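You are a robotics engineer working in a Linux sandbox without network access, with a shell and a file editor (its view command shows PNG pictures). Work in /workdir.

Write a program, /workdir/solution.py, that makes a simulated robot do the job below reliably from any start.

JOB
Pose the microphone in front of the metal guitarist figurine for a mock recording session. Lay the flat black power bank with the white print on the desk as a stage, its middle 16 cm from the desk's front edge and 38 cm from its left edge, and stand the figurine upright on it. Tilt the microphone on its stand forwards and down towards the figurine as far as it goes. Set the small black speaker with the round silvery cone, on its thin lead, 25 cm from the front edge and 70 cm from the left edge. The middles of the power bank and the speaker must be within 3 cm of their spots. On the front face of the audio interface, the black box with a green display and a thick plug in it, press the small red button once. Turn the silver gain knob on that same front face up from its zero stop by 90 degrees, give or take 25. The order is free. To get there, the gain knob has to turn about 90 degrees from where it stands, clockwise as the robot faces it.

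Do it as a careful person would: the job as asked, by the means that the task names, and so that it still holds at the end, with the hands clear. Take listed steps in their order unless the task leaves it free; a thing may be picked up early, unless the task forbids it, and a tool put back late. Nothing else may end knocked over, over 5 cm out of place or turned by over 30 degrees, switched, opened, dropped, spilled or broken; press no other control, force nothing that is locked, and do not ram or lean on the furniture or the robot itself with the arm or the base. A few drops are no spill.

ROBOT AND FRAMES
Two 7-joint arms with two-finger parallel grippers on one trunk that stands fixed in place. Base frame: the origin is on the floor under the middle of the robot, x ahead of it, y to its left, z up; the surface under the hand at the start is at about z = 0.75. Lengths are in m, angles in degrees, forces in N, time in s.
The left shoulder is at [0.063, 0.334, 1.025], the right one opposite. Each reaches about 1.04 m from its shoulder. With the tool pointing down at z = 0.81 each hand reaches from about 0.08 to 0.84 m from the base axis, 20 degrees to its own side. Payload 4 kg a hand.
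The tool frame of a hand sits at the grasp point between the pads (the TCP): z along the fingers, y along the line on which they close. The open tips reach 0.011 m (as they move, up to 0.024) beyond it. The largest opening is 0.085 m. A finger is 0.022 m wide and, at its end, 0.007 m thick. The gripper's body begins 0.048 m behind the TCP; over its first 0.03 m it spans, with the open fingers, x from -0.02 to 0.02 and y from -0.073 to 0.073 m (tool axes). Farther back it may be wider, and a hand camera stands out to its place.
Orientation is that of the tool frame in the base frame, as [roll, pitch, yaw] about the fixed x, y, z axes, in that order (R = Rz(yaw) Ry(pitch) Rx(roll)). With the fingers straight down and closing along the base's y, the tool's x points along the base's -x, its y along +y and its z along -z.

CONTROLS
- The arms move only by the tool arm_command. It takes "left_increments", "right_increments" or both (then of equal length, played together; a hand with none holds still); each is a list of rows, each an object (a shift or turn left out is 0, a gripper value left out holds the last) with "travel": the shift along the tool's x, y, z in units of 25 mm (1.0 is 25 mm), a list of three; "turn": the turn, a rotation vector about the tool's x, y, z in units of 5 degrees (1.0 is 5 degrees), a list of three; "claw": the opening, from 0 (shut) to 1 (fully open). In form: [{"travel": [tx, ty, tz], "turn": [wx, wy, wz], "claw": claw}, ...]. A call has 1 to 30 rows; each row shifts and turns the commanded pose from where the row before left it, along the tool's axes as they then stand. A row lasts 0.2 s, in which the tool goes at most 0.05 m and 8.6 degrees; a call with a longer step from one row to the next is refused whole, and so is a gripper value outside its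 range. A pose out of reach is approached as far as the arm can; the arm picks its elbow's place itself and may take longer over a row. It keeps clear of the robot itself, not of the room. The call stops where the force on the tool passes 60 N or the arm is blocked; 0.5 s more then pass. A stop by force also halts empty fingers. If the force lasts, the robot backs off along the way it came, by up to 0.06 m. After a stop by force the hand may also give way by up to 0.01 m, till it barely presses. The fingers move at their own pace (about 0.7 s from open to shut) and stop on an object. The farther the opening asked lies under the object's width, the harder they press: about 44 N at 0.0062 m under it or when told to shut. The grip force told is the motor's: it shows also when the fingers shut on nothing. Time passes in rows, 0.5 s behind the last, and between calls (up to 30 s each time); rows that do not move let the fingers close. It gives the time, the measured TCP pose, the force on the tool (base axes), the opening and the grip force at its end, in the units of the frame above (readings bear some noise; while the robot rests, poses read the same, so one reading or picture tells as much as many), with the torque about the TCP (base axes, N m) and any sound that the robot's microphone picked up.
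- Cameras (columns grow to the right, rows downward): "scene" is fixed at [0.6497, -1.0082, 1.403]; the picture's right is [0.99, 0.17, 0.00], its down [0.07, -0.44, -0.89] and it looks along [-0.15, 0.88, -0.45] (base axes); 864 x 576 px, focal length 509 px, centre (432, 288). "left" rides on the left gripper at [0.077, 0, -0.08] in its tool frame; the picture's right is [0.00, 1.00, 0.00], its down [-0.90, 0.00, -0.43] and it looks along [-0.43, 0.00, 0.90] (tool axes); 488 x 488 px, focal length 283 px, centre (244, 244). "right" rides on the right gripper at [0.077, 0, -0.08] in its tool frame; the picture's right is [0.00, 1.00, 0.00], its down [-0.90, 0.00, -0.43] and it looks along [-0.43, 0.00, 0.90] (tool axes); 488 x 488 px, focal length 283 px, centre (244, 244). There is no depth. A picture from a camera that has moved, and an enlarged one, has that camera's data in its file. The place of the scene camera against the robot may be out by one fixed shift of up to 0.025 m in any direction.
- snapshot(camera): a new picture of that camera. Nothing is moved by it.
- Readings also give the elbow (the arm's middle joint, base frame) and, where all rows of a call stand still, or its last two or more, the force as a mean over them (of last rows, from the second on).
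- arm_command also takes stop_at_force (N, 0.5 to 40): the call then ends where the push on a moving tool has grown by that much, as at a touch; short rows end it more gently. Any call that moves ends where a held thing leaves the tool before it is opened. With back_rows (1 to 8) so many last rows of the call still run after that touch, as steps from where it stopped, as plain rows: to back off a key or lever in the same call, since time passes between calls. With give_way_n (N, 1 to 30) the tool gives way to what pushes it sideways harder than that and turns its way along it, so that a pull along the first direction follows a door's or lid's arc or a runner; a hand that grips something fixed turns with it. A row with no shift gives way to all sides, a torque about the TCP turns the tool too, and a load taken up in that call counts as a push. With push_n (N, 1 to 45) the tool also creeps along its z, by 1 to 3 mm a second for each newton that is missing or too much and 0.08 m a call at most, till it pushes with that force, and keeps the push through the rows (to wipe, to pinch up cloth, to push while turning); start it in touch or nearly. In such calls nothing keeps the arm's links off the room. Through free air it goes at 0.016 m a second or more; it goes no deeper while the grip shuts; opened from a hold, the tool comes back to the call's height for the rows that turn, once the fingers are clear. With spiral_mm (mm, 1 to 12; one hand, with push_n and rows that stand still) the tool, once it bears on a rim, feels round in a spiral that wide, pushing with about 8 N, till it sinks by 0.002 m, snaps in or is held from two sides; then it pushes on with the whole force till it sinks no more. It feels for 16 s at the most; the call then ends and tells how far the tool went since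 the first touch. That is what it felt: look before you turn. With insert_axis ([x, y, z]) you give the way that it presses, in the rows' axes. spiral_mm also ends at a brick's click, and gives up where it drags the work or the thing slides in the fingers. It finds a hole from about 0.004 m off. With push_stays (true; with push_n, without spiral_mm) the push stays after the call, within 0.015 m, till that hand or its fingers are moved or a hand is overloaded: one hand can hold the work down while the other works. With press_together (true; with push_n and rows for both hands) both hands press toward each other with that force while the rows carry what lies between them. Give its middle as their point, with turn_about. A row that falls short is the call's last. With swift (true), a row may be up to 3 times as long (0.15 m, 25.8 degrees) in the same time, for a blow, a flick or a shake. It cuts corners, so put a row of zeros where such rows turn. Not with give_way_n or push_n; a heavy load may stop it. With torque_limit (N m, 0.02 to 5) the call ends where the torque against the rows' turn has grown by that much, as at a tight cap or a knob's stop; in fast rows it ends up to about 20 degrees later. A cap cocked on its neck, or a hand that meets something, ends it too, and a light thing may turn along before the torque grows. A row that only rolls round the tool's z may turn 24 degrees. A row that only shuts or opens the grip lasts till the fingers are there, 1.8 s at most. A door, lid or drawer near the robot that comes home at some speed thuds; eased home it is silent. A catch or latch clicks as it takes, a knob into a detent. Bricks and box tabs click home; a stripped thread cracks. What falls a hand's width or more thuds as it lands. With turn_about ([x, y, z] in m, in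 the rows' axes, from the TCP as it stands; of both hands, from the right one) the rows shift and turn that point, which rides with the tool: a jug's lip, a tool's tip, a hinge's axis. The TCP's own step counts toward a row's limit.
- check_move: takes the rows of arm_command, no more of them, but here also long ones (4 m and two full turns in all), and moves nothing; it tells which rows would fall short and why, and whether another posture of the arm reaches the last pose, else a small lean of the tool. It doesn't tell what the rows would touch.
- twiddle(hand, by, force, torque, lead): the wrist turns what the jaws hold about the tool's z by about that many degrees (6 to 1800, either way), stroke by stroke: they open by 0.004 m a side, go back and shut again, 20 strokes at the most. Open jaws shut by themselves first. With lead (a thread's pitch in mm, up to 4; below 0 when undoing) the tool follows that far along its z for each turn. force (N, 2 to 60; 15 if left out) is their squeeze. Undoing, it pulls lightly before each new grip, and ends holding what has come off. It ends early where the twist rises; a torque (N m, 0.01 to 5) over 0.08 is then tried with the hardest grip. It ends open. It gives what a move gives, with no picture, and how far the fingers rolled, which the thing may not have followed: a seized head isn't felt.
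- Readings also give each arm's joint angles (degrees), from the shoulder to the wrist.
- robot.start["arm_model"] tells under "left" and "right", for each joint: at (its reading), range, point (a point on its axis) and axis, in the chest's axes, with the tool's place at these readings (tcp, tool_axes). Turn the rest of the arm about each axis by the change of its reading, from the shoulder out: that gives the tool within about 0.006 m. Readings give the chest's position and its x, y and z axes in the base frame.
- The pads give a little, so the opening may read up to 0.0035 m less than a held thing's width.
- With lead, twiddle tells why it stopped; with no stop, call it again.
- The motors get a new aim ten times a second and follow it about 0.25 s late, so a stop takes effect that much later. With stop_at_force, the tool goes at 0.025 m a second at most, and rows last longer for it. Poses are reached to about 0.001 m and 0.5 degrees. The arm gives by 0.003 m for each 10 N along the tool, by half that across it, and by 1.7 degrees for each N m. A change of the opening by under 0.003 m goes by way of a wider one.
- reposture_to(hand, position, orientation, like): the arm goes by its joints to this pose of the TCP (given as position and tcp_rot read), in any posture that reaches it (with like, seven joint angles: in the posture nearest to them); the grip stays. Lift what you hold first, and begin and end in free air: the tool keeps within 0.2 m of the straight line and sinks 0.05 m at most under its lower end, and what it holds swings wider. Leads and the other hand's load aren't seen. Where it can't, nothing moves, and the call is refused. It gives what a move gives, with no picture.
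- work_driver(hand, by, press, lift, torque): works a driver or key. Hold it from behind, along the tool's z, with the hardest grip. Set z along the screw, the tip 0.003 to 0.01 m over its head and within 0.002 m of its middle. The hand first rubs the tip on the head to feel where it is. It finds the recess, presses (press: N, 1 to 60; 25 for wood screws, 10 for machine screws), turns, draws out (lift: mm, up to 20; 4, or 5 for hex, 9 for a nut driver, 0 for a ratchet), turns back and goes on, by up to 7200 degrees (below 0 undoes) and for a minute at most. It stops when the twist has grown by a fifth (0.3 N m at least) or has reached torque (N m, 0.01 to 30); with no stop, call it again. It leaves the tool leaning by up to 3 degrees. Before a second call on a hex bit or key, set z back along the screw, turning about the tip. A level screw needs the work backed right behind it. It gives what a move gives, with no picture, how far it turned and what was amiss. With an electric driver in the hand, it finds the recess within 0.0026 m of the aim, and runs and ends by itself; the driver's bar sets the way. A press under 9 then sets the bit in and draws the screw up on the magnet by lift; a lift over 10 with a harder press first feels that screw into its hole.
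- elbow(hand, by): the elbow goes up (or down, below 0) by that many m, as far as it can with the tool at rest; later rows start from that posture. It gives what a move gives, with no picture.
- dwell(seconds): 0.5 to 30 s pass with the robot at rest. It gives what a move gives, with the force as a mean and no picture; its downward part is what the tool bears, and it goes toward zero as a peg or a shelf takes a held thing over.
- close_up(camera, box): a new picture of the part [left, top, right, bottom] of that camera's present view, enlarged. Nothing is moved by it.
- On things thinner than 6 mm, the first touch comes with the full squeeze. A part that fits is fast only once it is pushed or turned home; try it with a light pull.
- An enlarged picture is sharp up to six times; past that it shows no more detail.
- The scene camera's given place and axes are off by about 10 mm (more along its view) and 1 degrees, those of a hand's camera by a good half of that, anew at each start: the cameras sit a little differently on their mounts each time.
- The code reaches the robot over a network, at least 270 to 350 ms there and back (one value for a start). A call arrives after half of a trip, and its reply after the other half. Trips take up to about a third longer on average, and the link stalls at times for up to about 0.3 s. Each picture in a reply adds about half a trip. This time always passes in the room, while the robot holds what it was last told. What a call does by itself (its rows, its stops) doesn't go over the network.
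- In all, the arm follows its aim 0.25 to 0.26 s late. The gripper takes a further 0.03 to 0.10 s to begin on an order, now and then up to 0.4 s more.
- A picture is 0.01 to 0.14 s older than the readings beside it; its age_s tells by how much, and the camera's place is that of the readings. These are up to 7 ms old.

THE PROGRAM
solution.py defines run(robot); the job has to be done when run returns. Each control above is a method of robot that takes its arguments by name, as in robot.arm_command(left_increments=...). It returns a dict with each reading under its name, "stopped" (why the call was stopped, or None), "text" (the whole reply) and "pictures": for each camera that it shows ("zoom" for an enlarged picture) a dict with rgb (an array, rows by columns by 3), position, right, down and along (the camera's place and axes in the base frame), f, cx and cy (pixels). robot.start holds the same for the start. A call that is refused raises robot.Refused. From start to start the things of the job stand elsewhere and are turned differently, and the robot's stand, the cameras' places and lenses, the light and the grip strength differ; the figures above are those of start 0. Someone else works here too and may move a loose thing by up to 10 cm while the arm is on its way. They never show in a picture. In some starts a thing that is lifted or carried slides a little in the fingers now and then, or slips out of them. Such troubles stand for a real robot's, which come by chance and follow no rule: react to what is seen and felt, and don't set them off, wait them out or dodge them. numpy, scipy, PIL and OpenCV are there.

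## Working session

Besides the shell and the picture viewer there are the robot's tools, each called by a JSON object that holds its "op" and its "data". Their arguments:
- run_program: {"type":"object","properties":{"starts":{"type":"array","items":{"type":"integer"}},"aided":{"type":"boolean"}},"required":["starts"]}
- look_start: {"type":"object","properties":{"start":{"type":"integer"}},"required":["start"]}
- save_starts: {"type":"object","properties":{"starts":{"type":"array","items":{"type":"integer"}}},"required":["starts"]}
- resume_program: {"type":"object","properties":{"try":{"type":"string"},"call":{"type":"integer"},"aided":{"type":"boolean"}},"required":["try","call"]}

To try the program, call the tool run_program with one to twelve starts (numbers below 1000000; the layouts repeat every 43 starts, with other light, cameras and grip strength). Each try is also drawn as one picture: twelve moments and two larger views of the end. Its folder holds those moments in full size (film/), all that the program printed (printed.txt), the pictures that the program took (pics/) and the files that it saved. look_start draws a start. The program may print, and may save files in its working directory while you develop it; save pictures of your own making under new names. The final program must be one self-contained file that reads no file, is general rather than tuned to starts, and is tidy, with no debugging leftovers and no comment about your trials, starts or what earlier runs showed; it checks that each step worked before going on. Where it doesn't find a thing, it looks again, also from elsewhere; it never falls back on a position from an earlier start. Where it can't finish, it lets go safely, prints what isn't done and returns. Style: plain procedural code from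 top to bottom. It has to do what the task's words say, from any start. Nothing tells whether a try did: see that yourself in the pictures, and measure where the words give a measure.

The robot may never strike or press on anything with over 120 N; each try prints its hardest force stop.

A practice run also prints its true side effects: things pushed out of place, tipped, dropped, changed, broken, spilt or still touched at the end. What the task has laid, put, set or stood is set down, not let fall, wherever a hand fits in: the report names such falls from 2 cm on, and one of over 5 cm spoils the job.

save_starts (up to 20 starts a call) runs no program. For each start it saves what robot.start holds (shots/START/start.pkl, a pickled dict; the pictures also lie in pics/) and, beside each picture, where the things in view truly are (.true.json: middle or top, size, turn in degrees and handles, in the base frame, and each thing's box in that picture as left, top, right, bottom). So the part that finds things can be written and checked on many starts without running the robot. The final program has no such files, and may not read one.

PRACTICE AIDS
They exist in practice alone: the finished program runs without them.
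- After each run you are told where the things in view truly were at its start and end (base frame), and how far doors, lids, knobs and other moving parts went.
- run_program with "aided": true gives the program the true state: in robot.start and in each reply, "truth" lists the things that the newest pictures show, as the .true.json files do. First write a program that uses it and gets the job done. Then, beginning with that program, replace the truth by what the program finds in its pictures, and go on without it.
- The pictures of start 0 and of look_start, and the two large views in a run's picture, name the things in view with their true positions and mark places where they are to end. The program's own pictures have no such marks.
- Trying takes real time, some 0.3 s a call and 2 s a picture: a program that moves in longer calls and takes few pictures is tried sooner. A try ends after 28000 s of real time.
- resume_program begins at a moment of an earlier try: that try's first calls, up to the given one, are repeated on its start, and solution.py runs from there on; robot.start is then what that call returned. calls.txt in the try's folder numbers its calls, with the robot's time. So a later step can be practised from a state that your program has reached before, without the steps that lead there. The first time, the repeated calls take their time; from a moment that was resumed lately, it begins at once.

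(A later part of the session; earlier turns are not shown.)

{"op": "run_program", "data": {"starts": [82,83,85,119,84,78,44,45,48,50,58,59]}}

```text
start 82: the program ran to its end; ended at 461 s after 244 calls; force stops 0; side effects: none; picture: runs/035_start82/film.png
truly, at the start (base frame, m): power bank middle [0.448, 0.079, 0.76], turned -90.0 degrees; desk front strip top [0.455, -0.3, 0.75], turned -90.0 degrees; guitarist figurine middle [0.453, -0.036, 0.839], turned -11.0 degrees; microphone middle [0.856, 0.195, 1.135], turned to -20.0 degrees (shut -25.0, open 25.0); gain knob middle [0.941, -0.103, 0.774], turned to 0.0 degrees (shut 0.0, open 270.0); small speaker middle [0.673, -0.432, 0.758], turned -166.0 degrees
truly, at the end (base frame, m): power bank middle [0.471, 0.184, 0.76], turned -180.0 degrees; desk front strip top [0.455, -0.3, 0.75], turned -90.0 degrees; guitarist figurine middle [0.474, 0.193, 0.859], turned 65.0 degrees; microphone middle [0.808, 0.18, 1.103], turned to 25.0 degrees (shut -25.0, open 25.0); phantom power button middle [0.948, -0.123, 0.774], slid to -0.0 (shut 0.0, open 0.003); gain knob middle [0.941, -0.102, 0.774], turned to 88.4 degrees (shut 0.0, open 270.0); small speaker middle [0.562, -0.137, 0.758], turned -166.0 degrees; stubby screwdriver middle [0.65, -0.51, 0.766], turned 20.0 degrees; white wiring sheet middle [0.72, 0.288, 0.814], its own corners [[0.613, 0.358, 0.82], [0.69, 0.168, 0.78], [0.828, 0.22, 0.798], [0.749, 0.409, 0.846]], 100% lying open; white test notes sheet middle [0.696, 0.246, 0.802], its own corners [[0.59, 0.318, 0.806], [0.665, 0.124, 0.778], [0.803, 0.176, 0.785], [0.727, 0.366, 0.836]], 100% lying open; space key middle [0.779, -0.403, 0.775], slid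 to -0.0 (shut 0.0, open 0.004); left alt key middle [0.77, -0.332, 0.775], slid to -0.0 (shut 0.0, open 0.004); system key middle [0.767, -0.309, 0.775], slid to -0.0 (shut 0.0, open 0.004); red tin lid middle [0.704, 0.267, 0.77], turned -72.0 degrees; left control key middle [0.765, -0.285, 0.775], slid to -0.0 (shut 0.0, open 0.004); v key middle [0.795, -0.379, 0.775], slid to -0.0 (shut 0.0, open 0.004)
truly, parts that move: microphone turns from -25 (shut) to 25 (open) degrees: -20 at the start, -20 to 25 on the way, 25 at the end; gain knob turns from 0 (shut) to 270 (open) degrees: 0 at the start, 0 to 88.5 on the way, 88.4 at the end; head thumb screw turns from 0 (shut) to 180 (open) degrees: 0 at the start, 0 to 0 on the way, 0 at the end; mute button slides from 0 (shut) to 3 (open) mm: -0 at the start, -0 to -0 on the way, -0 at the end; space key slides from 0 (shut) to 4 (open) mm: -0 at the start, -0 to -0 on the way, -0 at the end; left alt key slides from 0 (shut) to 4 (open) mm: -0 at the start, -0 to -0 on the way, -0 at the end; system key slides from 0 (shut) to 4 (open) mm: -0 at the start, -0 to -0 on the way, -0 at the end; left control key slides from 0 (shut) to 4 (open) mm: -0 at the start, -0 to -0 on the way, -0 at the end
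The job is done.

start 83: the program ran to its end; ended at 392 s after 220 calls; force stops 0; side effects: none; picture: runs/035_start83/film.png
truly, at the start (base frame, m): power bank middle [0.309, 0.109, 0.76], turned -90.0 degrees; desk front strip top [0.355, -0.3, 0.75], turned -90.0 degrees; guitarist figurine middle [0.336, -0.043, 0.839], turned -141.0 degrees; microphone middle [0.756, 0.195, 1.135], turned to -20.0 degrees (shut -25.0, open 25.0); phantom power button middle [0.849, -0.124, 0.774], slid to -0.0 (shut 0.0, open 0.003); gain knob middle [0.841, -0.103, 0.774], turned to 0.0 degrees (shut 0.0, open 270.0); small speaker middle [0.49, -0.186, 0.758], turned 161.0 degrees
truly, at the end (base frame, m): power bank middle [0.37, 0.184, 0.76], turned -180.0 degrees; desk front strip top [0.355, -0.3, 0.75], turned -90.0 degrees; guitarist figurine middle [0.375, 0.194, 0.859], turned 66.0 degrees; microphone middle [0.708, 0.18, 1.103], turned to 25.0 degrees (shut -25.0, open 25.0); phantom power button middle [0.849, -0.123, 0.774], slid to -0.0 (shut 0.0, open 0.003); gain knob middle [0.841, -0.102, 0.774], turned to 88.8 degrees (shut 0.0, open 270.0); small speaker middle [0.461, -0.136, 0.758], turned 161.0 degrees; microphone lead middle [0.764, 0.242, 0.968]; head thumb screw middle [0.772, 0.178, 1.03], turned to 0.0 degrees (shut 0.0, open 180.0); white wiring sheet middle [0.62, 0.288, 0.814], its own corners [[0.513, 0.358, 0.82], [0.59, 0.168, 0.78], [0.728, 0.22, 0.798], [0.649, 0.409, 0.846]], 100% lying open; white test notes sheet middle [0.596, 0.246, 0.802], its own corners [[0.49, 0.318, 0.806], [0.565, 0.124, 0.778], [0.703, 0.176, 0.785], [0.627, 0.366, 0.836]], 100% lying open; microphone pole middle [0.769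, 0.2, 0.952], slid to -0.0 (shut 0.0, open 0.06); space key middle [0.679, -0.403, 0.775], slid to -0.0 (shut 0.0, open 0.004); orange paper sheet middle [0.688, 0.301, 0.819], its own corners [[0.579, 0.367, 0.834], [0.661, 0.18, 0.785], [0.798, 0.235, 0.803], [0.715, 0.422, 0.85]], 100% lying open; left alt key middle [0.67, -0.332, 0.775], slid to -0.0 (shut 0.0, open 0.004); v key middle [0.695, -0.379, 0.775], slid to -0.0 (shut 0.0, open 0.004)
truly, parts that move: microphone turns from -25 (shut) to 25 (open) degrees: -20 at the start, -20 to 25 on the way, 25 at the end; phantom power button slides from 0 (shut) to 3 (open) mm: -0 at the start, -0 to 3 on the way, -0 at the end; gain knob turns from 0 (shut) to 270 (open) degrees: 0 at the start, 0 to 88.8 on the way, 88.8 at the end; head thumb screw turns from 0 (shut) to 180 (open) degrees: 0 at the start, 0 to 0 on the way, 0 at the end; microphone pole slides from 0 (shut) to 60 (open) mm: -0 at the start, -0 to -0 on the way, -0 at the end; mute button slides from 0 (shut) to 3 (open) mm: -0 at the start, -0 to -0 on the way, -0 at the end; system key slides from 0 (shut) to 4 (open) mm: -0 at the start, -0 to -0 on the way, -0 at the end; space key slides from 0 (shut) to 4 (open) mm: -0 at the start, -0 to -0 on the way, -0 at the end
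The job is done.

start 85: the program ran to its end; ended at 466 s after 245 calls; force stops 0; side effects: none; picture: runs/035_start85/film.png
truly, at the start (base frame, m): power bank middle [0.445, -0.003, 0.76], turned -90.0 degrees; desk front strip top [0.455, -0.3, 0.75], turned -90.0 degrees; guitarist figurine middle [0.452, -0.132, 0.839], turned 121.0 degrees; microphone middle [0.856, 0.195, 1.135], turned to -20.0 degrees (shut -25.0, open 25.0); gain knob middle [0.941, -0.103, 0.774], turned to 0.0 degrees (shut 0.0, open 270.0); small speaker middle [0.695, -0.386, 0.758], turned 12.0 degrees
truly, at the end (base frame, m): power bank middle [0.47, 0.184, 0.76], turned 180.0 degrees; desk front strip top [0.455, -0.3, 0.75], turned -90.0 degrees; guitarist figurine middle [0.472, 0.193, 0.859], turned 63.0 degrees; microphone middle [0.808, 0.18, 1.103], turned to 25.0 degrees (shut -25.0, open 25.0); phantom power button middle [0.949, -0.123, 0.774], slid to -0.0 (shut 0.0, open 0.003); gain knob middle [0.941, -0.102, 0.774], turned to 88.7 degrees (shut 0.0, open 270.0); small speaker middle [0.561, -0.137, 0.758], turned 12.0 degrees; stubby screwdriver middle [0.65, -0.51, 0.766], turned 20.0 degrees; white wiring sheet middle [0.72, 0.288, 0.814], its own corners [[0.613, 0.358, 0.82], [0.69, 0.168, 0.78], [0.828, 0.22, 0.798], [0.749, 0.409, 0.846]], 100% lying open; white test notes sheet middle [0.696, 0.246, 0.802], its own corners [[0.59, 0.318, 0.806], [0.665, 0.124, 0.778], [0.803, 0.176, 0.785], [0.727, 0.366, 0.836]], 100% lying open; space key middle [0.779, -0.403, 0.775], slid to -0.0 (shut 0.0, open 0.004); left alt key middle [0.77, -0.332, 0.775], slid to -0.0 (shut 0.0, open 0.004); system key middle [0.767, -0.309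, 0.775], slid to -0.0 (shut 0.0, open 0.004); red tin lid middle [0.704, 0.267, 0.77], turned -72.0 degrees; v key middle [0.795, -0.379, 0.775], slid to -0.0 (shut 0.0, open 0.004); left control key middle [0.765, -0.285, 0.775], slid to -0.0 (shut 0.0, open 0.004)
truly, parts that move: microphone turns from -25 (shut) to 25 (open) degrees: -20 at the start, -20 to 25 on the way, 25 at the end; gain knob turns from 0 (shut) to 270 (open) degrees: 0 at the start, 0 to 88.7 on the way, 88.7 at the end; head thumb screw turns from 0 (shut) to 180 (open) degrees: 0 at the start, 0 to 0 on the way, 0 at the end; mute button slides from 0 (shut) to 3 (open) mm: -0 at the start, -0 to -0 on the way, -0 at the end; space key slides from 0 (shut) to 4 (open) mm: -0 at the start, -0 to -0 on the way, -0 at the end; left alt key slides from 0 (shut) to 4 (open) mm: -0 at the start, -0 to -0 on the way, -0 at the end; system key slides from 0 (shut) to 4 (open) mm: -0 at the start, -0 to -0 on the way, -0 at the end; left control key slides from 0 (shut) to 4 (open) mm: -0 at the start, -0 to -0 on the way, -0 at the end
Trouble in arrange things: stopped in row 9 (left hand): the held thing left the tool; the commanded pose is now the measured one
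The job is done.

start 119: the program ran to its end; ended at 453 s after 230 calls; force stops 0; side effects: none; picture: runs/035_start119/film.png
truly, at the start (base frame, m): power bank middle [0.308, 0.087, 0.76], turned -90.0 degrees; desk front strip top [0.355, -0.25, 0.75], turned -90.0 degrees; guitarist figurine middle [0.259, -0.028, 0.839], turned 149.0 degrees; microphone middle [0.756, 0.245, 1.135], turned to -20.0 degrees (shut -25.0, open 25.0); gain knob middle [0.841, -0.053, 0.774], turned to 0.0 degrees (shut 0.0, open 270.0); small speaker middle [0.605, -0.281, 0.758], turned 180.0 degrees
truly, at the end (base frame, m): power bank middle [0.371, 0.234, 0.76], turned 180.0 degrees; desk front strip top [0.355, -0.25, 0.75], turned -90.0 degrees; guitarist figurine middle [0.375, 0.243, 0.859], turned 66.0 degrees; microphone middle [0.708, 0.23, 1.103], turned to 25.0 degrees (shut -25.0, open 25.0); phantom power button middle [0.849, -0.074, 0.774], slid to -0.0 (shut 0.0, open 0.003); gain knob middle [0.841, -0.053, 0.774], turned to 91.0 degrees (shut 0.0, open 270.0); small speaker middle [0.459, -0.085, 0.758], turned -179.0 degrees; head thumb screw middle [0.772, 0.228, 1.03], turned to 0.0 degrees (shut 0.0, open 180.0); microphone lead middle [0.764, 0.292, 0.968]; white wiring sheet middle [0.62, 0.338, 0.814], its own corners [[0.513, 0.408, 0.82], [0.59, 0.218, 0.78], [0.728, 0.27, 0.798], [0.649, 0.459, 0.846]], 100% lying open; white test notes sheet middle [0.596, 0.296, 0.802], its own corners [[0.49, 0.368, 0.806], [0.565, 0.174, 0.778], [0.703, 0.226, 0.785], [0.627, 0.416, 0.836]], 100% lying open; microphone pole middle [0.769, 0.25, 0.952], slid to -0.0 (shut 0.0, open 0.06); mute box lead middle [0.643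, 0.217, 0.816]; stubby screwdriver middle [0.55, -0.46, 0.766], turned 20.0 degrees; space key middle [0.679, -0.353, 0.775], slid to -0.0 (shut 0.0, open 0.004); right alt key middle [0.688, -0.424, 0.775], slid to -0.0 (shut 0.0, open 0.004)
truly, parts that move: microphone turns from -25 (shut) to 25 (open) degrees: -20 at the start, -20 to 25 on the way, 25 at the end; gain knob turns from 0 (shut) to 270 (open) degrees: 0 at the start, 0 to 91.1 on the way, 91 at the end; head thumb screw turns from 0 (shut) to 180 (open) degrees: 0 at the start, 0 to 0 on the way, 0 at the end; microphone pole slides from 0 (shut) to 60 (open) mm: -0 at the start, -0 to -0 on the way, -0 at the end; mute button slides from 0 (shut) to 3 (open) mm: -0 at the start, -0 to -0 on the way, -0 at the end; space key slides from 0 (shut) to 4 (open) mm: -0 at the start, -0 to -0 on the way, -0 at the end; phantom power button slides from 0 (shut) to 3 (open) mm: -0 at the start, -0 to 3 on the way, -0 at the end; right alt key slides from 0 (shut) to 4 (open) mm: -0 at the start, -0 to -0 on the way, -0 at the end
The job is done.

start 84: the program ran to its end; ended at 409 s after 215 calls; force stops 0; side effects: none; picture: runs/035_start84/film.png
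truly, at the start (base frame, m): power bank middle [0.429, 0.01, 0.76], turned -90.0 degrees; desk front strip top [0.405, -0.35, 0.75], turned -90.0 degrees; guitarist figurine middle [0.401, -0.175, 0.839], turned 99.0 degrees; microphone middle [0.806, 0.145, 1.135], turned to -20.0 degrees (shut -25.0, open 25.0); gain knob middle [0.891, -0.153, 0.774], turned to 0.0 degrees (shut 0.0, open 270.0); small speaker middle [0.502, -0.242, 0.758], turned 136.0 degrees
truly, at the end (base frame, m): power bank middle [0.42, 0.136, 0.76], turned -180.0 degrees; desk front strip top [0.405, -0.35, 0.75], turned -90.0 degrees; guitarist figurine middle [0.425, 0.145, 0.859], turned 64.0 degrees; microphone middle [0.758, 0.13, 1.103], turned to 25.0 degrees (shut -25.0, open 25.0); phantom power button middle [0.898, -0.173, 0.774], slid to -0.0 (shut 0.0, open 0.003); gain knob middle [0.89, -0.152, 0.774], turned to 89.3 degrees (shut 0.0, open 270.0); small speaker middle [0.512, -0.186, 0.758], turned 138.0 degrees; white wiring sheet middle [0.67, 0.238, 0.814], its own corners [[0.563, 0.308, 0.82], [0.64, 0.118, 0.78], [0.778, 0.17, 0.798], [0.699, 0.359, 0.846]], 100% lying open; white test notes sheet middle [0.646, 0.196, 0.802], its own corners [[0.54, 0.268, 0.806], [0.614, 0.074, 0.778], [0.753, 0.126, 0.785], [0.677, 0.316, 0.836]], 100% lying open; left alt key middle [0.72, -0.382, 0.775], slid to -0.0 (shut 0.0, open 0.004); system key middle [0.717, -0.359, 0.775], slid to -0.0 (shut 0.0, open 0.004); left control key middle [0.715, -0.335, 0.775], slid to -0.0 (shut 0.0, open 0.004); microphone lead middle [0.814, 0.192, 0.968]; space key middle [0.729, -0.453, 0.775], slid to -0.0 (shut 0.0, open 0.004); z key middle [0.738, -0.373, 0.775], slid to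 -0.0 (shut 0.0, open 0.004); x key middle [0.741, -0.392, 0.775], slid to -0.0 (shut 0.0, open 0.004)
truly, parts that move: microphone turns from -25 (shut) to 25 (open) degrees: -20 at the start, -20 to 25 on the way, 25 at the end; gain knob turns from 0 (shut) to 270 (open) degrees: 0 at the start, 0 to 89.3 on the way, 89.3 at the end; head thumb screw turns from 0 (shut) to 180 (open) degrees: 0 at the start, 0 to 0 on the way, 0 at the end; microphone pole slides from 0 (shut) to 60 (open) mm: -0 at the start, -0 to -0 on the way, -0 at the end; mute button slides from 0 (shut) to 3 (open) mm: -0 at the start, -0 to -0 on the way, -0 at the end; left alt key slides from 0 (shut) to 4 (open) mm: -0 at the start, -0 to -0 on the way, -0 at the end; system key slides from 0 (shut) to 4 (open) mm: -0 at the start, -0 to -0 on the way, -0 at the end; left control key slides from 0 (shut) to 4 (open) mm: -0 at the start, -0 to -0 on the way, -0 at the end
The job is done.

start 78: the program ran to its end; ended at 526 s after 255 calls; force stops 0; side effects: none; picture: runs/035_start78/film.png
truly, at the start (base frame, m): power bank middle [0.362, -0.084, 0.76], turned -90.0 degrees; desk front strip top [0.405, -0.35, 0.75], turned -90.0 degrees; guitarist figurine middle [0.341, -0.196, 0.839], turned -71.0 degrees; microphone middle [0.806, 0.145, 1.135], turned to -20.0 degrees (shut -25.0, open 25.0); phantom power button middle [0.899, -0.174, 0.774], slid to -0.0 (shut 0.0, open 0.003); gain knob middle [0.891, -0.153, 0.774], turned to 0.0 degrees (shut 0.0, open 270.0); small speaker middle [0.557, -0.239, 0.758], turned -68.0 degrees
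truly, at the end (base frame, m): power bank middle [0.42, 0.134, 0.76], turned -180.0 degrees; desk front strip top [0.405, -0.35, 0.75], turned -90.0 degrees; guitarist figurine middle [0.424, 0.142, 0.859], turned 66.0 degrees; microphone middle [0.758, 0.13, 1.103], turned to 25.0 degrees (shut -25.0, open 25.0); phantom power button middle [0.898, -0.174, 0.774], slid to -0.0 (shut 0.0, open 0.003); gain knob middle [0.89, -0.153, 0.774], turned to 87.5 degrees (shut 0.0, open 270.0); small speaker middle [0.511, -0.185, 0.758], turned -69.0 degrees; white wiring sheet middle [0.67, 0.238, 0.814], its own corners [[0.563, 0.308, 0.82], [0.64, 0.118, 0.78], [0.778, 0.17, 0.798], [0.699, 0.359, 0.846]], 100% lying open; white test notes sheet middle [0.646, 0.196, 0.802], its own corners [[0.54, 0.268, 0.806], [0.614, 0.074, 0.778], [0.753, 0.126, 0.785], [0.677, 0.316, 0.836]], 100% lying open; left alt key middle [0.72, -0.382, 0.775], slid to -0.0 (shut 0.0, open 0.004); system key middle [0.717, -0.359, 0.775], slid to -0.0 (shut 0.0, open 0.004); left control key middle [0.715, -0.335, 0.775], slid to -0.0 (shut 0.0, open 0.004); space key middle [0.729, -0.453, 0.775], slid to -0.0 (shut 0.0, open 0.004); microphone lead middle [0.814, 0.192, 0.968]; z key middle [0.738, -0.373, 0.775], slid to -0.0 (shut 0.0, open 0.004); x key middle [0.741, -0.392, 0.775], slid to -0.0 (shut 0.0, open 0.004)
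truly, parts that move: microphone turns from -25 (shut) to 25 (open) degrees: -20 at the start, -20 to 25 on the way, 25 at the end; phantom power button slides from 0 (shut) to 3 (open) mm: -0 at the start, -0 to 3 on the way, -0 at the end; gain knob turns from 0 (shut) to 270 (open) degrees: 0 at the start, 0 to 87.5 on the way, 87.5 at the end; head thumb screw turns from 0 (shut) to 180 (open) degrees: 0 at the start, 0 to 0 on the way, 0 at the end; microphone pole slides from 0 (shut) to 60 (open) mm: -0 at the start, -0 to -0 on the way, -0 at the end; mute button slides from 0 (shut) to 3 (open) mm: -0 at the start, -0 to -0 on the way, -0 at the end; system key slides from 0 (shut) to 4 (open) mm: -0 at the start, -0 to -0 on the way, -0 at the end; left control key slides from 0 (shut) to 4 (open) mm: -0 at the start, -0 to -0 on the way, -0 at the end
The job is done.

start 44: the program ran to its end; ended at 450 s after 242 calls; force stops 0; side effects: none; picture: runs/035_start44/film.png
truly, at the start (base frame, m): power bank middle [0.411, -0.012, 0.76], turned -90.0 degrees; desk front strip top [0.405, -0.3, 0.75], turned -90.0 degrees; guitarist figurine middle [0.452, -0.163, 0.839], turned -147.0 degrees; microphone middle [0.806, 0.195, 1.135], turned to -20.0 degrees (shut -25.0, open 25.0); gain knob middle [0.891, -0.103, 0.774], turned to 0.0 degrees (shut 0.0, open 270.0); small speaker middle [0.622, -0.339, 0.758], turned 106.0 degrees
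truly, at the end (base frame, m): power bank middle [0.42, 0.184, 0.76], turned -180.0 degrees; desk front strip top [0.405, -0.3, 0.75], turned -90.0 degrees; guitarist figurine middle [0.424, 0.191, 0.859], turned 67.0 degrees; microphone middle [0.758, 0.18, 1.103], turned to 25.0 degrees (shut -25.0, open 25.0); phantom power button middle [0.898, -0.123, 0.774], slid to -0.0 (shut 0.0, open 0.003); gain knob middle [0.891, -0.101, 0.774], turned to 91.6 degrees (shut 0.0, open 270.0); small speaker middle [0.51, -0.135, 0.758], turned 106.0 degrees; white wiring sheet middle [0.67, 0.288, 0.814], its own corners [[0.563, 0.358, 0.82], [0.64, 0.168, 0.78], [0.778, 0.22, 0.798], [0.699, 0.409, 0.846]], 100% lying open; white test notes sheet middle [0.646, 0.246, 0.802], its own corners [[0.54, 0.318, 0.806], [0.615, 0.124, 0.778], [0.753, 0.176, 0.785], [0.677, 0.366, 0.836]], 100% lying open; microphone lead middle [0.814, 0.242, 0.968]; stubby screwdriver middle [0.6, -0.51, 0.766], turned 20.0 degrees; head thumb screw middle [0.822, 0.178, 1.03], turned to 0.0 degrees (shut 0.0, open 180.0); space key middle [0.729, -0.403, 0.775], slid to -0.0 (shut 0.0, open 0.004); left alt key middle [0.72, -0.332, 0.775], slid to -0.0 (shut 0.0, open 0.004); system key middle [0.717, -0.309, 0.775], slid to -0.0 (shut 0.0, open 0.004); red tin lid middle [0.654, 0.267, 0.77], turned -72.0 degrees
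truly, parts that move: microphone turns from -25 (shut) to 25 (open) degrees: -20 at the start, -20 to 25 on the way, 25 at the end; gain knob turns from 0 (shut) to 270 (open) degrees: 0 at the start, 0 to 91.6 on the way, 91.6 at the end; head thumb screw turns from 0 (shut) to 180 (open) degrees: 0 at the start, 0 to 0 on the way, 0 at the end; microphone pole slides from 0 (shut) to 60 (open) mm: -0 at the start, -0 to -0 on the way, -0 at the end; mute button slides from 0 (shut) to 3 (open) mm: -0 at the start, -0 to -0 on the way, -0 at the end; space key slides from 0 (shut) to 4 (open) mm: -0 at the start, -0 to -0 on the way, -0 at the end; left alt key slides from 0 (shut) to 4 (open) mm: -0 at the start, -0 to -0 on the way, -0 at the end; system key slides from 0 (shut) to 4 (open) mm: -0 at the start, -0 to -0 on the way, -0 at the end
Trouble in arrange things: stopped in row 10 (left hand): the held thing left the tool; the commanded pose is now the measured one
The job is done.

start 45: the program ran to its end; ended at 408 s after 216 calls; force stops 0; side effects: none; picture: runs/035_start45/film.png
truly, at the start (base frame, m): power bank middle [0.382, 0.151, 0.76], turned -90.0 degrees; desk front strip top [0.405, -0.35, 0.75], turned -90.0 degrees; guitarist figurine middle [0.418, -0.131, 0.839], turned -22.0 degrees; microphone middle [0.806, 0.145, 1.135], turned to -20.0 degrees (shut -25.0, open 25.0); gain knob middle [0.891, -0.153, 0.774], turned to 0.0 degrees (shut 0.0, open 270.0); small speaker middle [0.638, -0.435, 0.758], turned 33.0 degrees
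truly, at the end (base frame, m): power bank middle [0.421, 0.132, 0.76], turned -180.0 degrees; desk front strip top [0.405, -0.35, 0.75], turned -90.0 degrees; guitarist figurine middle [0.424, 0.142, 0.859], turned 64.0 degrees; microphone middle [0.758, 0.13, 1.103], turned to 25.0 degrees (shut -25.0, open 25.0); phantom power button middle [0.899, -0.173, 0.774], slid to -0.0 (shut 0.0, open 0.003); gain knob middle [0.891, -0.152, 0.774], turned to 80.4 degrees (shut 0.0, open 270.0); small speaker middle [0.511, -0.185, 0.758], turned 34.0 degrees; white wiring sheet middle [0.67, 0.238, 0.814], its own corners [[0.563, 0.308, 0.82], [0.64, 0.118, 0.78], [0.778, 0.17, 0.798], [0.699, 0.359, 0.846]], 100% lying open; left alt key middle [0.72, -0.382, 0.775], slid to -0.0 (shut 0.0, open 0.004); white test notes sheet middle [0.646, 0.196, 0.802], its own corners [[0.54, 0.268, 0.806], [0.614, 0.074, 0.778], [0.753, 0.126, 0.785], [0.677, 0.316, 0.836]], 100% lying open; system key middle [0.717, -0.359, 0.775], slid to -0.0 (shut 0.0, open 0.004); left control key middle [0.715, -0.335, 0.775], slid to -0.0 (shut 0.0, open 0.004); space key middle [0.729, -0.453, 0.775], slid to -0.0 (shut 0.0, open 0.004); microphone lead middle [0.814, 0.192, 0.968]; z key middle [0.738, -0.373, 0.775], slid to -0.0 (shut 0.0, open 0.004); x key middle [0.741, -0.392, 0.775], slid to -0.0 (shut 0.0, open 0.004)
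truly, parts that move: microphone turns from -25 (shut) to 25 (open) degrees: -20 at the start, -20 to 25 on the way, 25 at the end; gain knob turns from 0 (shut) to 270 (open) degrees: 0 at the start, 0 to 80.9 on the way, 80.4 at the end; head thumb screw turns from 0 (shut) to 180 (open) degrees: 0 at the start, 0 to 0 on the way, 0 at the end; microphone pole slides from 0 (shut) to 60 (open) mm: -0 at the start, -0 to -0 on the way, -0 at the end; mute button slides from 0 (shut) to 3 (open) mm: -0 at the start, -0 to -0 on the way, -0 at the end; left alt key slides from 0 (shut) to 4 (open) mm: -0 at the start, -0 to -0 on the way, -0 at the end; system key slides from 0 (shut) to 4 (open) mm: -0 at the start, -0 to -0 on the way, -0 at the end; left control key slides from 0 (shut) to 4 (open) mm: -0 at the start, -0 to -0 on the way, -0 at the end
The job is done.

start 48: the program ran to its end; ended at 497 s after 262 calls; force stops 0; side effects: none; picture: runs/035_start48/film.png
truly, at the start (base frame, m): power bank middle [0.398, -0.034, 0.76], turned -90.0 degrees; desk front strip top [0.405, -0.3, 0.75], turned -90.0 degrees; guitarist figurine middle [0.404, -0.139, 0.839], turned 4.0 degrees; microphone middle [0.806, 0.195, 1.135], turned to -20.0 degrees (shut -25.0, open 25.0); phantom power button middle [0.899, -0.124, 0.774], slid to -0.0 (shut 0.0, open 0.003); gain knob middle [0.891, -0.103, 0.774], turned to 0.0 degrees (shut 0.0, open 270.0); small speaker middle [0.657, -0.205, 0.758], turned -99.0 degrees
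truly, at the end (base frame, m): power bank middle [0.421, 0.184, 0.76], turned -180.0 degrees; desk front strip top [0.405, -0.3, 0.75], turned -90.0 degrees; guitarist figurine middle [0.425, 0.194, 0.859], turned 65.0 degrees; microphone middle [0.758, 0.18, 1.103], turned to 25.0 degrees (shut -25.0, open 25.0); phantom power button middle [0.898, -0.123, 0.774], slid to -0.0 (shut 0.0, open 0.003); gain knob middle [0.89, -0.102, 0.774], turned to 88.2 degrees (shut 0.0, open 270.0); small speaker middle [0.51, -0.136, 0.758], turned -98.0 degrees; white wiring sheet middle [0.67, 0.288, 0.814], its own corners [[0.563, 0.358, 0.82], [0.64, 0.168, 0.78], [0.778, 0.22, 0.798], [0.699, 0.409, 0.846]], 100% lying open; white test notes sheet middle [0.646, 0.246, 0.802], its own corners [[0.54, 0.318, 0.806], [0.615, 0.124, 0.778], [0.753, 0.176, 0.785], [0.677, 0.366, 0.836]], 100% lying open; microphone lead middle [0.814, 0.242, 0.968]; stubby screwdriver middle [0.6, -0.51, 0.766], turned 20.0 degrees; head thumb screw middle [0.822, 0.178, 1.03], turned to 0.0 degrees (shut 0.0, open 180.0); space key middle [0.729, -0.403, 0.775], slid to -0.0 (shut 0.0, open 0.004); left alt key middle [0.72, -0.332, 0.775], slid to -0.0 (shut 0.0, open 0.004); system key middle [0.717, -0.309, 0.775], slid to -0.0 (shut 0.0, open 0.004); red tin lid middle [0.654, 0.267, 0.77], turned -72.0 degrees
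truly, parts that move: microphone turns from -25 (shut) to 25 (open) degrees: -20 at the start, -20 to 25 on the way, 25 at the end; phantom power button slides from 0 (shut) to 3 (open) mm: -0 at the start, -0 to 1.8 on the way, -0 at the end; gain knob turns from 0 (shut) to 270 (open) degrees: 0 at the start, 0 to 88.3 on the way, 88.2 at the end; head thumb screw turns from 0 (shut) to 180 (open) degrees: 0 at the start, 0 to 0 on the way, 0 at the end; microphone pole slides from 0 (shut) to 60 (open) mm: -0 at the start, -0 to -0 on the way, -0 at the end; mute button slides from 0 (shut) to 3 (open) mm: -0 at the start, -0 to -0 on the way, -0 at the end; space key slides from 0 (shut) to 4 (open) mm: -0 at the start, -0 to -0 on the way, -0 at the end; left alt key slides from 0 (shut) to 4 (open) mm: -0 at the start, -0 to -0 on the way, -0 at the end
Trouble in arrange things: the power bank is not where it was
The job is done.

start 50: the program ran to its end; ended at 478 s after 240 calls; force stops 0; side effects: none; picture: runs/035_start50/film.png
truly, at the start (base frame, m): power bank middle [0.413, 0.176, 0.76], turned -90.0 degrees; desk front strip top [0.355, -0.25, 0.75], turned -90.0 degrees; guitarist figurine middle [0.366, -0.09, 0.839], turned -112.0 degrees; microphone middle [0.756, 0.245, 1.135], turned to -20.0 degrees (shut -25.0, open 25.0); gain knob middle [0.841, -0.053, 0.774], turned to 0.0 degrees (shut 0.0, open 270.0); small speaker middle [0.573, -0.274, 0.758], turned -73.0 degrees
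truly, at the end (base frame, m): power bank middle [0.371, 0.233, 0.76], turned 180.0 degrees; desk front strip top [0.355, -0.25, 0.75], turned -90.0 degrees; guitarist figurine middle [0.376, 0.238, 0.859], turned 64.0 degrees; microphone middle [0.708, 0.23, 1.103], turned to 25.0 degrees (shut -25.0, open 25.0); phantom power button middle [0.849, -0.075, 0.774], slid to -0.0 (shut 0.0, open 0.003); gain knob middle [0.84, -0.054, 0.774], turned to 91.4 degrees (shut 0.0, open 270.0); small speaker middle [0.46, -0.088, 0.758], turned -72.0 degrees; head thumb screw middle [0.772, 0.228, 1.03], turned to 0.0 degrees (shut 0.0, open 180.0); microphone lead middle [0.764, 0.292, 0.968]; white wiring sheet middle [0.62, 0.338, 0.814], its own corners [[0.513, 0.408, 0.82], [0.59, 0.218, 0.78], [0.728, 0.27, 0.798], [0.649, 0.459, 0.846]], 100% lying open; white test notes sheet middle [0.596, 0.296, 0.802], its own corners [[0.49, 0.368, 0.806], [0.565, 0.174, 0.778], [0.703, 0.226, 0.785], [0.627, 0.416, 0.836]], 100% lying open; microphone pole middle [0.769, 0.25, 0.952], slid to -0.0 (shut 0.0, open 0.06); mute box lead middle [0.643, 0.217, 0.816]; stubby screwdriver middle [0.55, -0.46, 0.766], turned 20.0 degrees; space key middle [0.679, -0.353, 0.775], slid to -0.0 (shut 0.0, open 0.004); right alt key middle [0.688, -0.424, 0.775], slid to -0.0 (shut 0.0, open 0.004)
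truly, parts that move: microphone turns from -25 (shut) to 25 (open) degrees: -20 at the start, -20 to 25 on the way, 25 at the end; gain knob turns from 0 (shut) to 270 (open) degrees: 0 at the start, 0 to 91.4 on the way, 91.4 at the end; head thumb screw turns from 0 (shut) to 180 (open) degrees: 0 at the start, 0 to 0 on the way, 0 at the end; microphone pole slides from 0 (shut) to 60 (open) mm: -0 at the start, -0 to -0 on the way, -0 at the end; mute button slides from 0 (shut) to 3 (open) mm: -0 at the start, -0 to -0 on the way, -0 at the end; space key slides from 0 (shut) to 4 (open) mm: -0 at the start, -0 to -0 on the way, -0 at the end; phantom power button slides from 0 (shut) to 3 (open) mm: -0 at the start, -0 to 1.8 on the way, -0 at the end; right alt key slides from 0 (shut) to 4 (open) mm: -0 at the start, -0 to -0 on the way, -0 at the end
Trouble in arrange things: stopped in row 7 (left hand): the held thing left the tool; the commanded pose is now the measured one
The job is done.

start 58: the program ran to its end; ended at 386 s after 210 calls; force stops 0; side effects: none; picture: runs/035_start58/film.png
truly, at the start (base frame, m): power bank middle [0.4, 0.04, 0.76], turned -90.0 degrees; desk front strip top [0.405, -0.3, 0.75], turned -90.0 degrees; guitarist figurine middle [0.369, -0.142, 0.839], turned 59.0 degrees; microphone middle [0.806, 0.195, 1.135], turned to -20.0 degrees (shut -25.0, open 25.0); gain knob middle [0.891, -0.103, 0.774], turned to 0.0 degrees (shut 0.0, open 270.0); small speaker middle [0.515, -0.178, 0.758], turned 44.0 degrees
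truly, at the end (base frame, m): power bank middle [0.419, 0.182, 0.76], turned -180.0 degrees; desk front strip top [0.405, -0.3, 0.75], turned -90.0 degrees; guitarist figurine middle [0.423, 0.189, 0.859], turned 65.0 degrees; microphone middle [0.758, 0.18, 1.103], turned to 25.0 degrees (shut -25.0, open 25.0); phantom power button middle [0.898, -0.121, 0.774], slid to -0.0 (shut 0.0, open 0.003); gain knob middle [0.89, -0.1, 0.774], turned to 89.3 degrees (shut 0.0, open 270.0); small speaker middle [0.511, -0.137, 0.758], turned 44.0 degrees; white wiring sheet middle [0.67, 0.288, 0.814], its own corners [[0.563, 0.358, 0.82], [0.64, 0.168, 0.78], [0.778, 0.22, 0.798], [0.699, 0.409, 0.846]], 100% lying open; white test notes sheet middle [0.646, 0.246, 0.802], its own corners [[0.54, 0.318, 0.806], [0.615, 0.124, 0.778], [0.753, 0.176, 0.785], [0.677, 0.366, 0.836]], 100% lying open; microphone lead middle [0.814, 0.242, 0.968]; stubby screwdriver middle [0.6, -0.51, 0.766], turned 20.0 degrees; head thumb screw middle [0.822, 0.178, 1.03], turned to 0.0 degrees (shut 0.0, open 180.0); space key middle [0.729, -0.403, 0.775], slid to -0.0 (shut 0.0, open 0.004); left alt key middle [0.72, -0.332, 0.775], slid to -0.0 (shut 0.0, open 0.004); system key middle [0.717, -0.309, 0.775], slid to -0.0 (shut 0.0, open 0.004); red tin lid middle [0.654, 0.267, 0.77], turned -72.0 degrees
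truly, parts that move: microphone turns from -25 (shut) to 25 (open) degrees: -20 at the start, -20 to 25 on the way, 25 at the end; gain knob turns from 0 (shut) to 270 (open) degrees: 0 at the start, 0 to 89.4 on the way, 89.3 at the end; head thumb screw turns from 0 (shut) to 180 (open) degrees: 0 at the start, 0 to 0 on the way, 0 at the end; microphone pole slides from 0 (shut) to 60 (open) mm: -0 at the start, -0 to -0 on the way, -0 at the end; mute button slides from 0 (shut) to 3 (open) mm: -0 at the start, -0 to -0 on the way, -0 at the end; space key slides from 0 (shut) to 4 (open) mm: -0 at the start, -0 to -0 on the way, -0 at the end; left alt key slides from 0 (shut) to 4 (open) mm: -0 at the start, -0 to -0 on the way, -0 at the end; system key slides from 0 (shut) to 4 (open) mm: -0 at the start, -0 to -0 on the way, -0 at the end
The job is done.

start 59: the program ran to its end; ended at 394 s after 215 calls; force stops 0; side effects: none; picture: runs/035_start59/film.png
truly, at the start (base frame, m): power bank middle [0.42, 0.186, 0.76], turned -90.0 degrees; desk front strip top [0.405, -0.25, 0.75], turned -90.0 degrees; guitarist figurine middle [0.389, -0.082, 0.839], turned -135.0 degrees; microphone middle [0.806, 0.245, 1.135], turned to -20.0 degrees (shut -25.0, open 25.0); phantom power button middle [0.899, -0.074, 0.774], slid to -0.0 (shut 0.0, open 0.003); gain knob middle [0.891, -0.053, 0.774], turned to 0.0 degrees (shut 0.0, open 270.0); small speaker middle [0.613, -0.111, 0.758], turned -174.0 degrees
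truly, at the end (base frame, m): power bank middle [0.42, 0.235, 0.76], turned -180.0 degrees; desk front strip top [0.405, -0.25, 0.75], turned -90.0 degrees; guitarist figurine middle [0.427, 0.243, 0.859], turned 65.0 degrees; microphone middle [0.758, 0.23, 1.103], turned to 25.0 degrees (shut -25.0, open 25.0); phantom power button middle [0.899, -0.075, 0.774], slid to -0.0 (shut 0.0, open 0.003); gain knob middle [0.891, -0.054, 0.774], turned to 84.0 degrees (shut 0.0, open 270.0); small speaker middle [0.509, -0.086, 0.758], turned -174.0 degrees; white test notes sheet middle [0.646, 0.296, 0.802], its own corners [[0.54, 0.368, 0.806], [0.615, 0.174, 0.778], [0.753, 0.226, 0.785], [0.677, 0.416, 0.836]], 100% lying open; white wiring sheet middle [0.67, 0.338, 0.814], its own corners [[0.563, 0.408, 0.82], [0.64, 0.218, 0.78], [0.778, 0.27, 0.798], [0.699, 0.459, 0.846]], 100% lying open; stubby screwdriver middle [0.6, -0.46, 0.766], turned 20.0 degrees; microphone lead middle [0.814, 0.292, 0.968]; mute box lead middle [0.693, 0.217, 0.816]; space key middle [0.729, -0.353, 0.775], slid to -0.0 (shut 0.0, open 0.004); red tin lid middle [0.654, 0.317, 0.77], turned -72.0 degrees; right alt key middle [0.738, -0.424, 0.775], slid to -0.0 (shut 0.0, open 0.004); mute button middle [0.596, 0.165, 0.781], slid to -0.0 (shut 0.0, open 0.003)
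truly, parts that move: microphone turns from -25 (shut) to 25 (open) degrees: -20 at the start, -20 to 25 on the way, 25 at the end; phantom power button slides from 0 (shut) to 3 (open) mm: -0 at the start, -0 to 2.8 on the way, -0 at the end; gain knob turns from 0 (shut) to 270 (open) degrees: 0 at the start, 0 to 85.3 on the way, 84 at the end; head thumb screw turns from 0 (shut) to 180 (open) degrees: 0 at the start, 0 to 0 on the way, 0 at the end; microphone pole slides from 0 (shut) to 60 (open) mm: -0 at the start, -0 to -0 on the way, -0 at the end; mute button slides from 0 (shut) to 3 (open) mm: -0 at the start, -0 to -0 on the way, -0 at the end; space key slides from 0 (shut) to 4 (open) mm: -0 at the start, -0 to -0 on the way, -0 at the end; right alt key slides from 0 (shut) to 4 (open) mm: -0 at the start, -0 to -0 on the way, -0 at the end
The job is done.
```

```bash
cd /workdir && md5sum solution.py dev/sol.py dev/sol_035.py && wc solution.py && python3 dev/btn.py 035 && ls pics | tail -5 && cat dev/btn.py
```

```text
1ee714cd44da2c675ea3581a1bd1861f  solution.py
1ee714cd44da2c675ea3581a1bd1861f  dev/sol.py
1ee714cd44da2c675ea3581a1bd1861f  dev/sol_035.py
  890  4985 40611 solution.py
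/workdir/runs/035_start119 8
/workdir/runs/035_start44 8
/workdir/runs/035_start45 8
/workdir/runs/035_start48 8
/workdir/runs/035_start50 8
/workdir/runs/035_start58 8
/workdir/runs/035_start59 8
/workdir/runs/035_start78 8
/workdir/runs/035_start82 8
/workdir/runs/035_start83 8
/workdir/runs/035_start84 8
/workdir/runs/035_start85 8
c.png
g25.png
j6.png
m0.png
m1.png
import sys,glob
from PIL import Image, ImageDraw
run=sys.argv[1]
ds=sorted(glob.glob(f'/workdir/runs/{run}_start*'))
S=200
im=Image.new('RGB',(S*6,S*((len(ds)+2)//3)))
for i,d in enumerate(ds):
    z=sorted(glob.glob(d+'/pics/*zoom.png'))
    print(d,len(z))
    for k,f in enumerate((z[1],z[-1])):
        t=Image.open(f).convert('RGB').resize((S,S),Image.LANCZOS)
        ImageDraw.Draw(t).text((3,3),d.split('start')[1]+(' before',' after')[k],fill=(255,255,0))
        im.paste(t,(((i%3)*2+k)*S,(i//3)*S))
im.save(f'/workdir/pics/btn_{run}.png')
```

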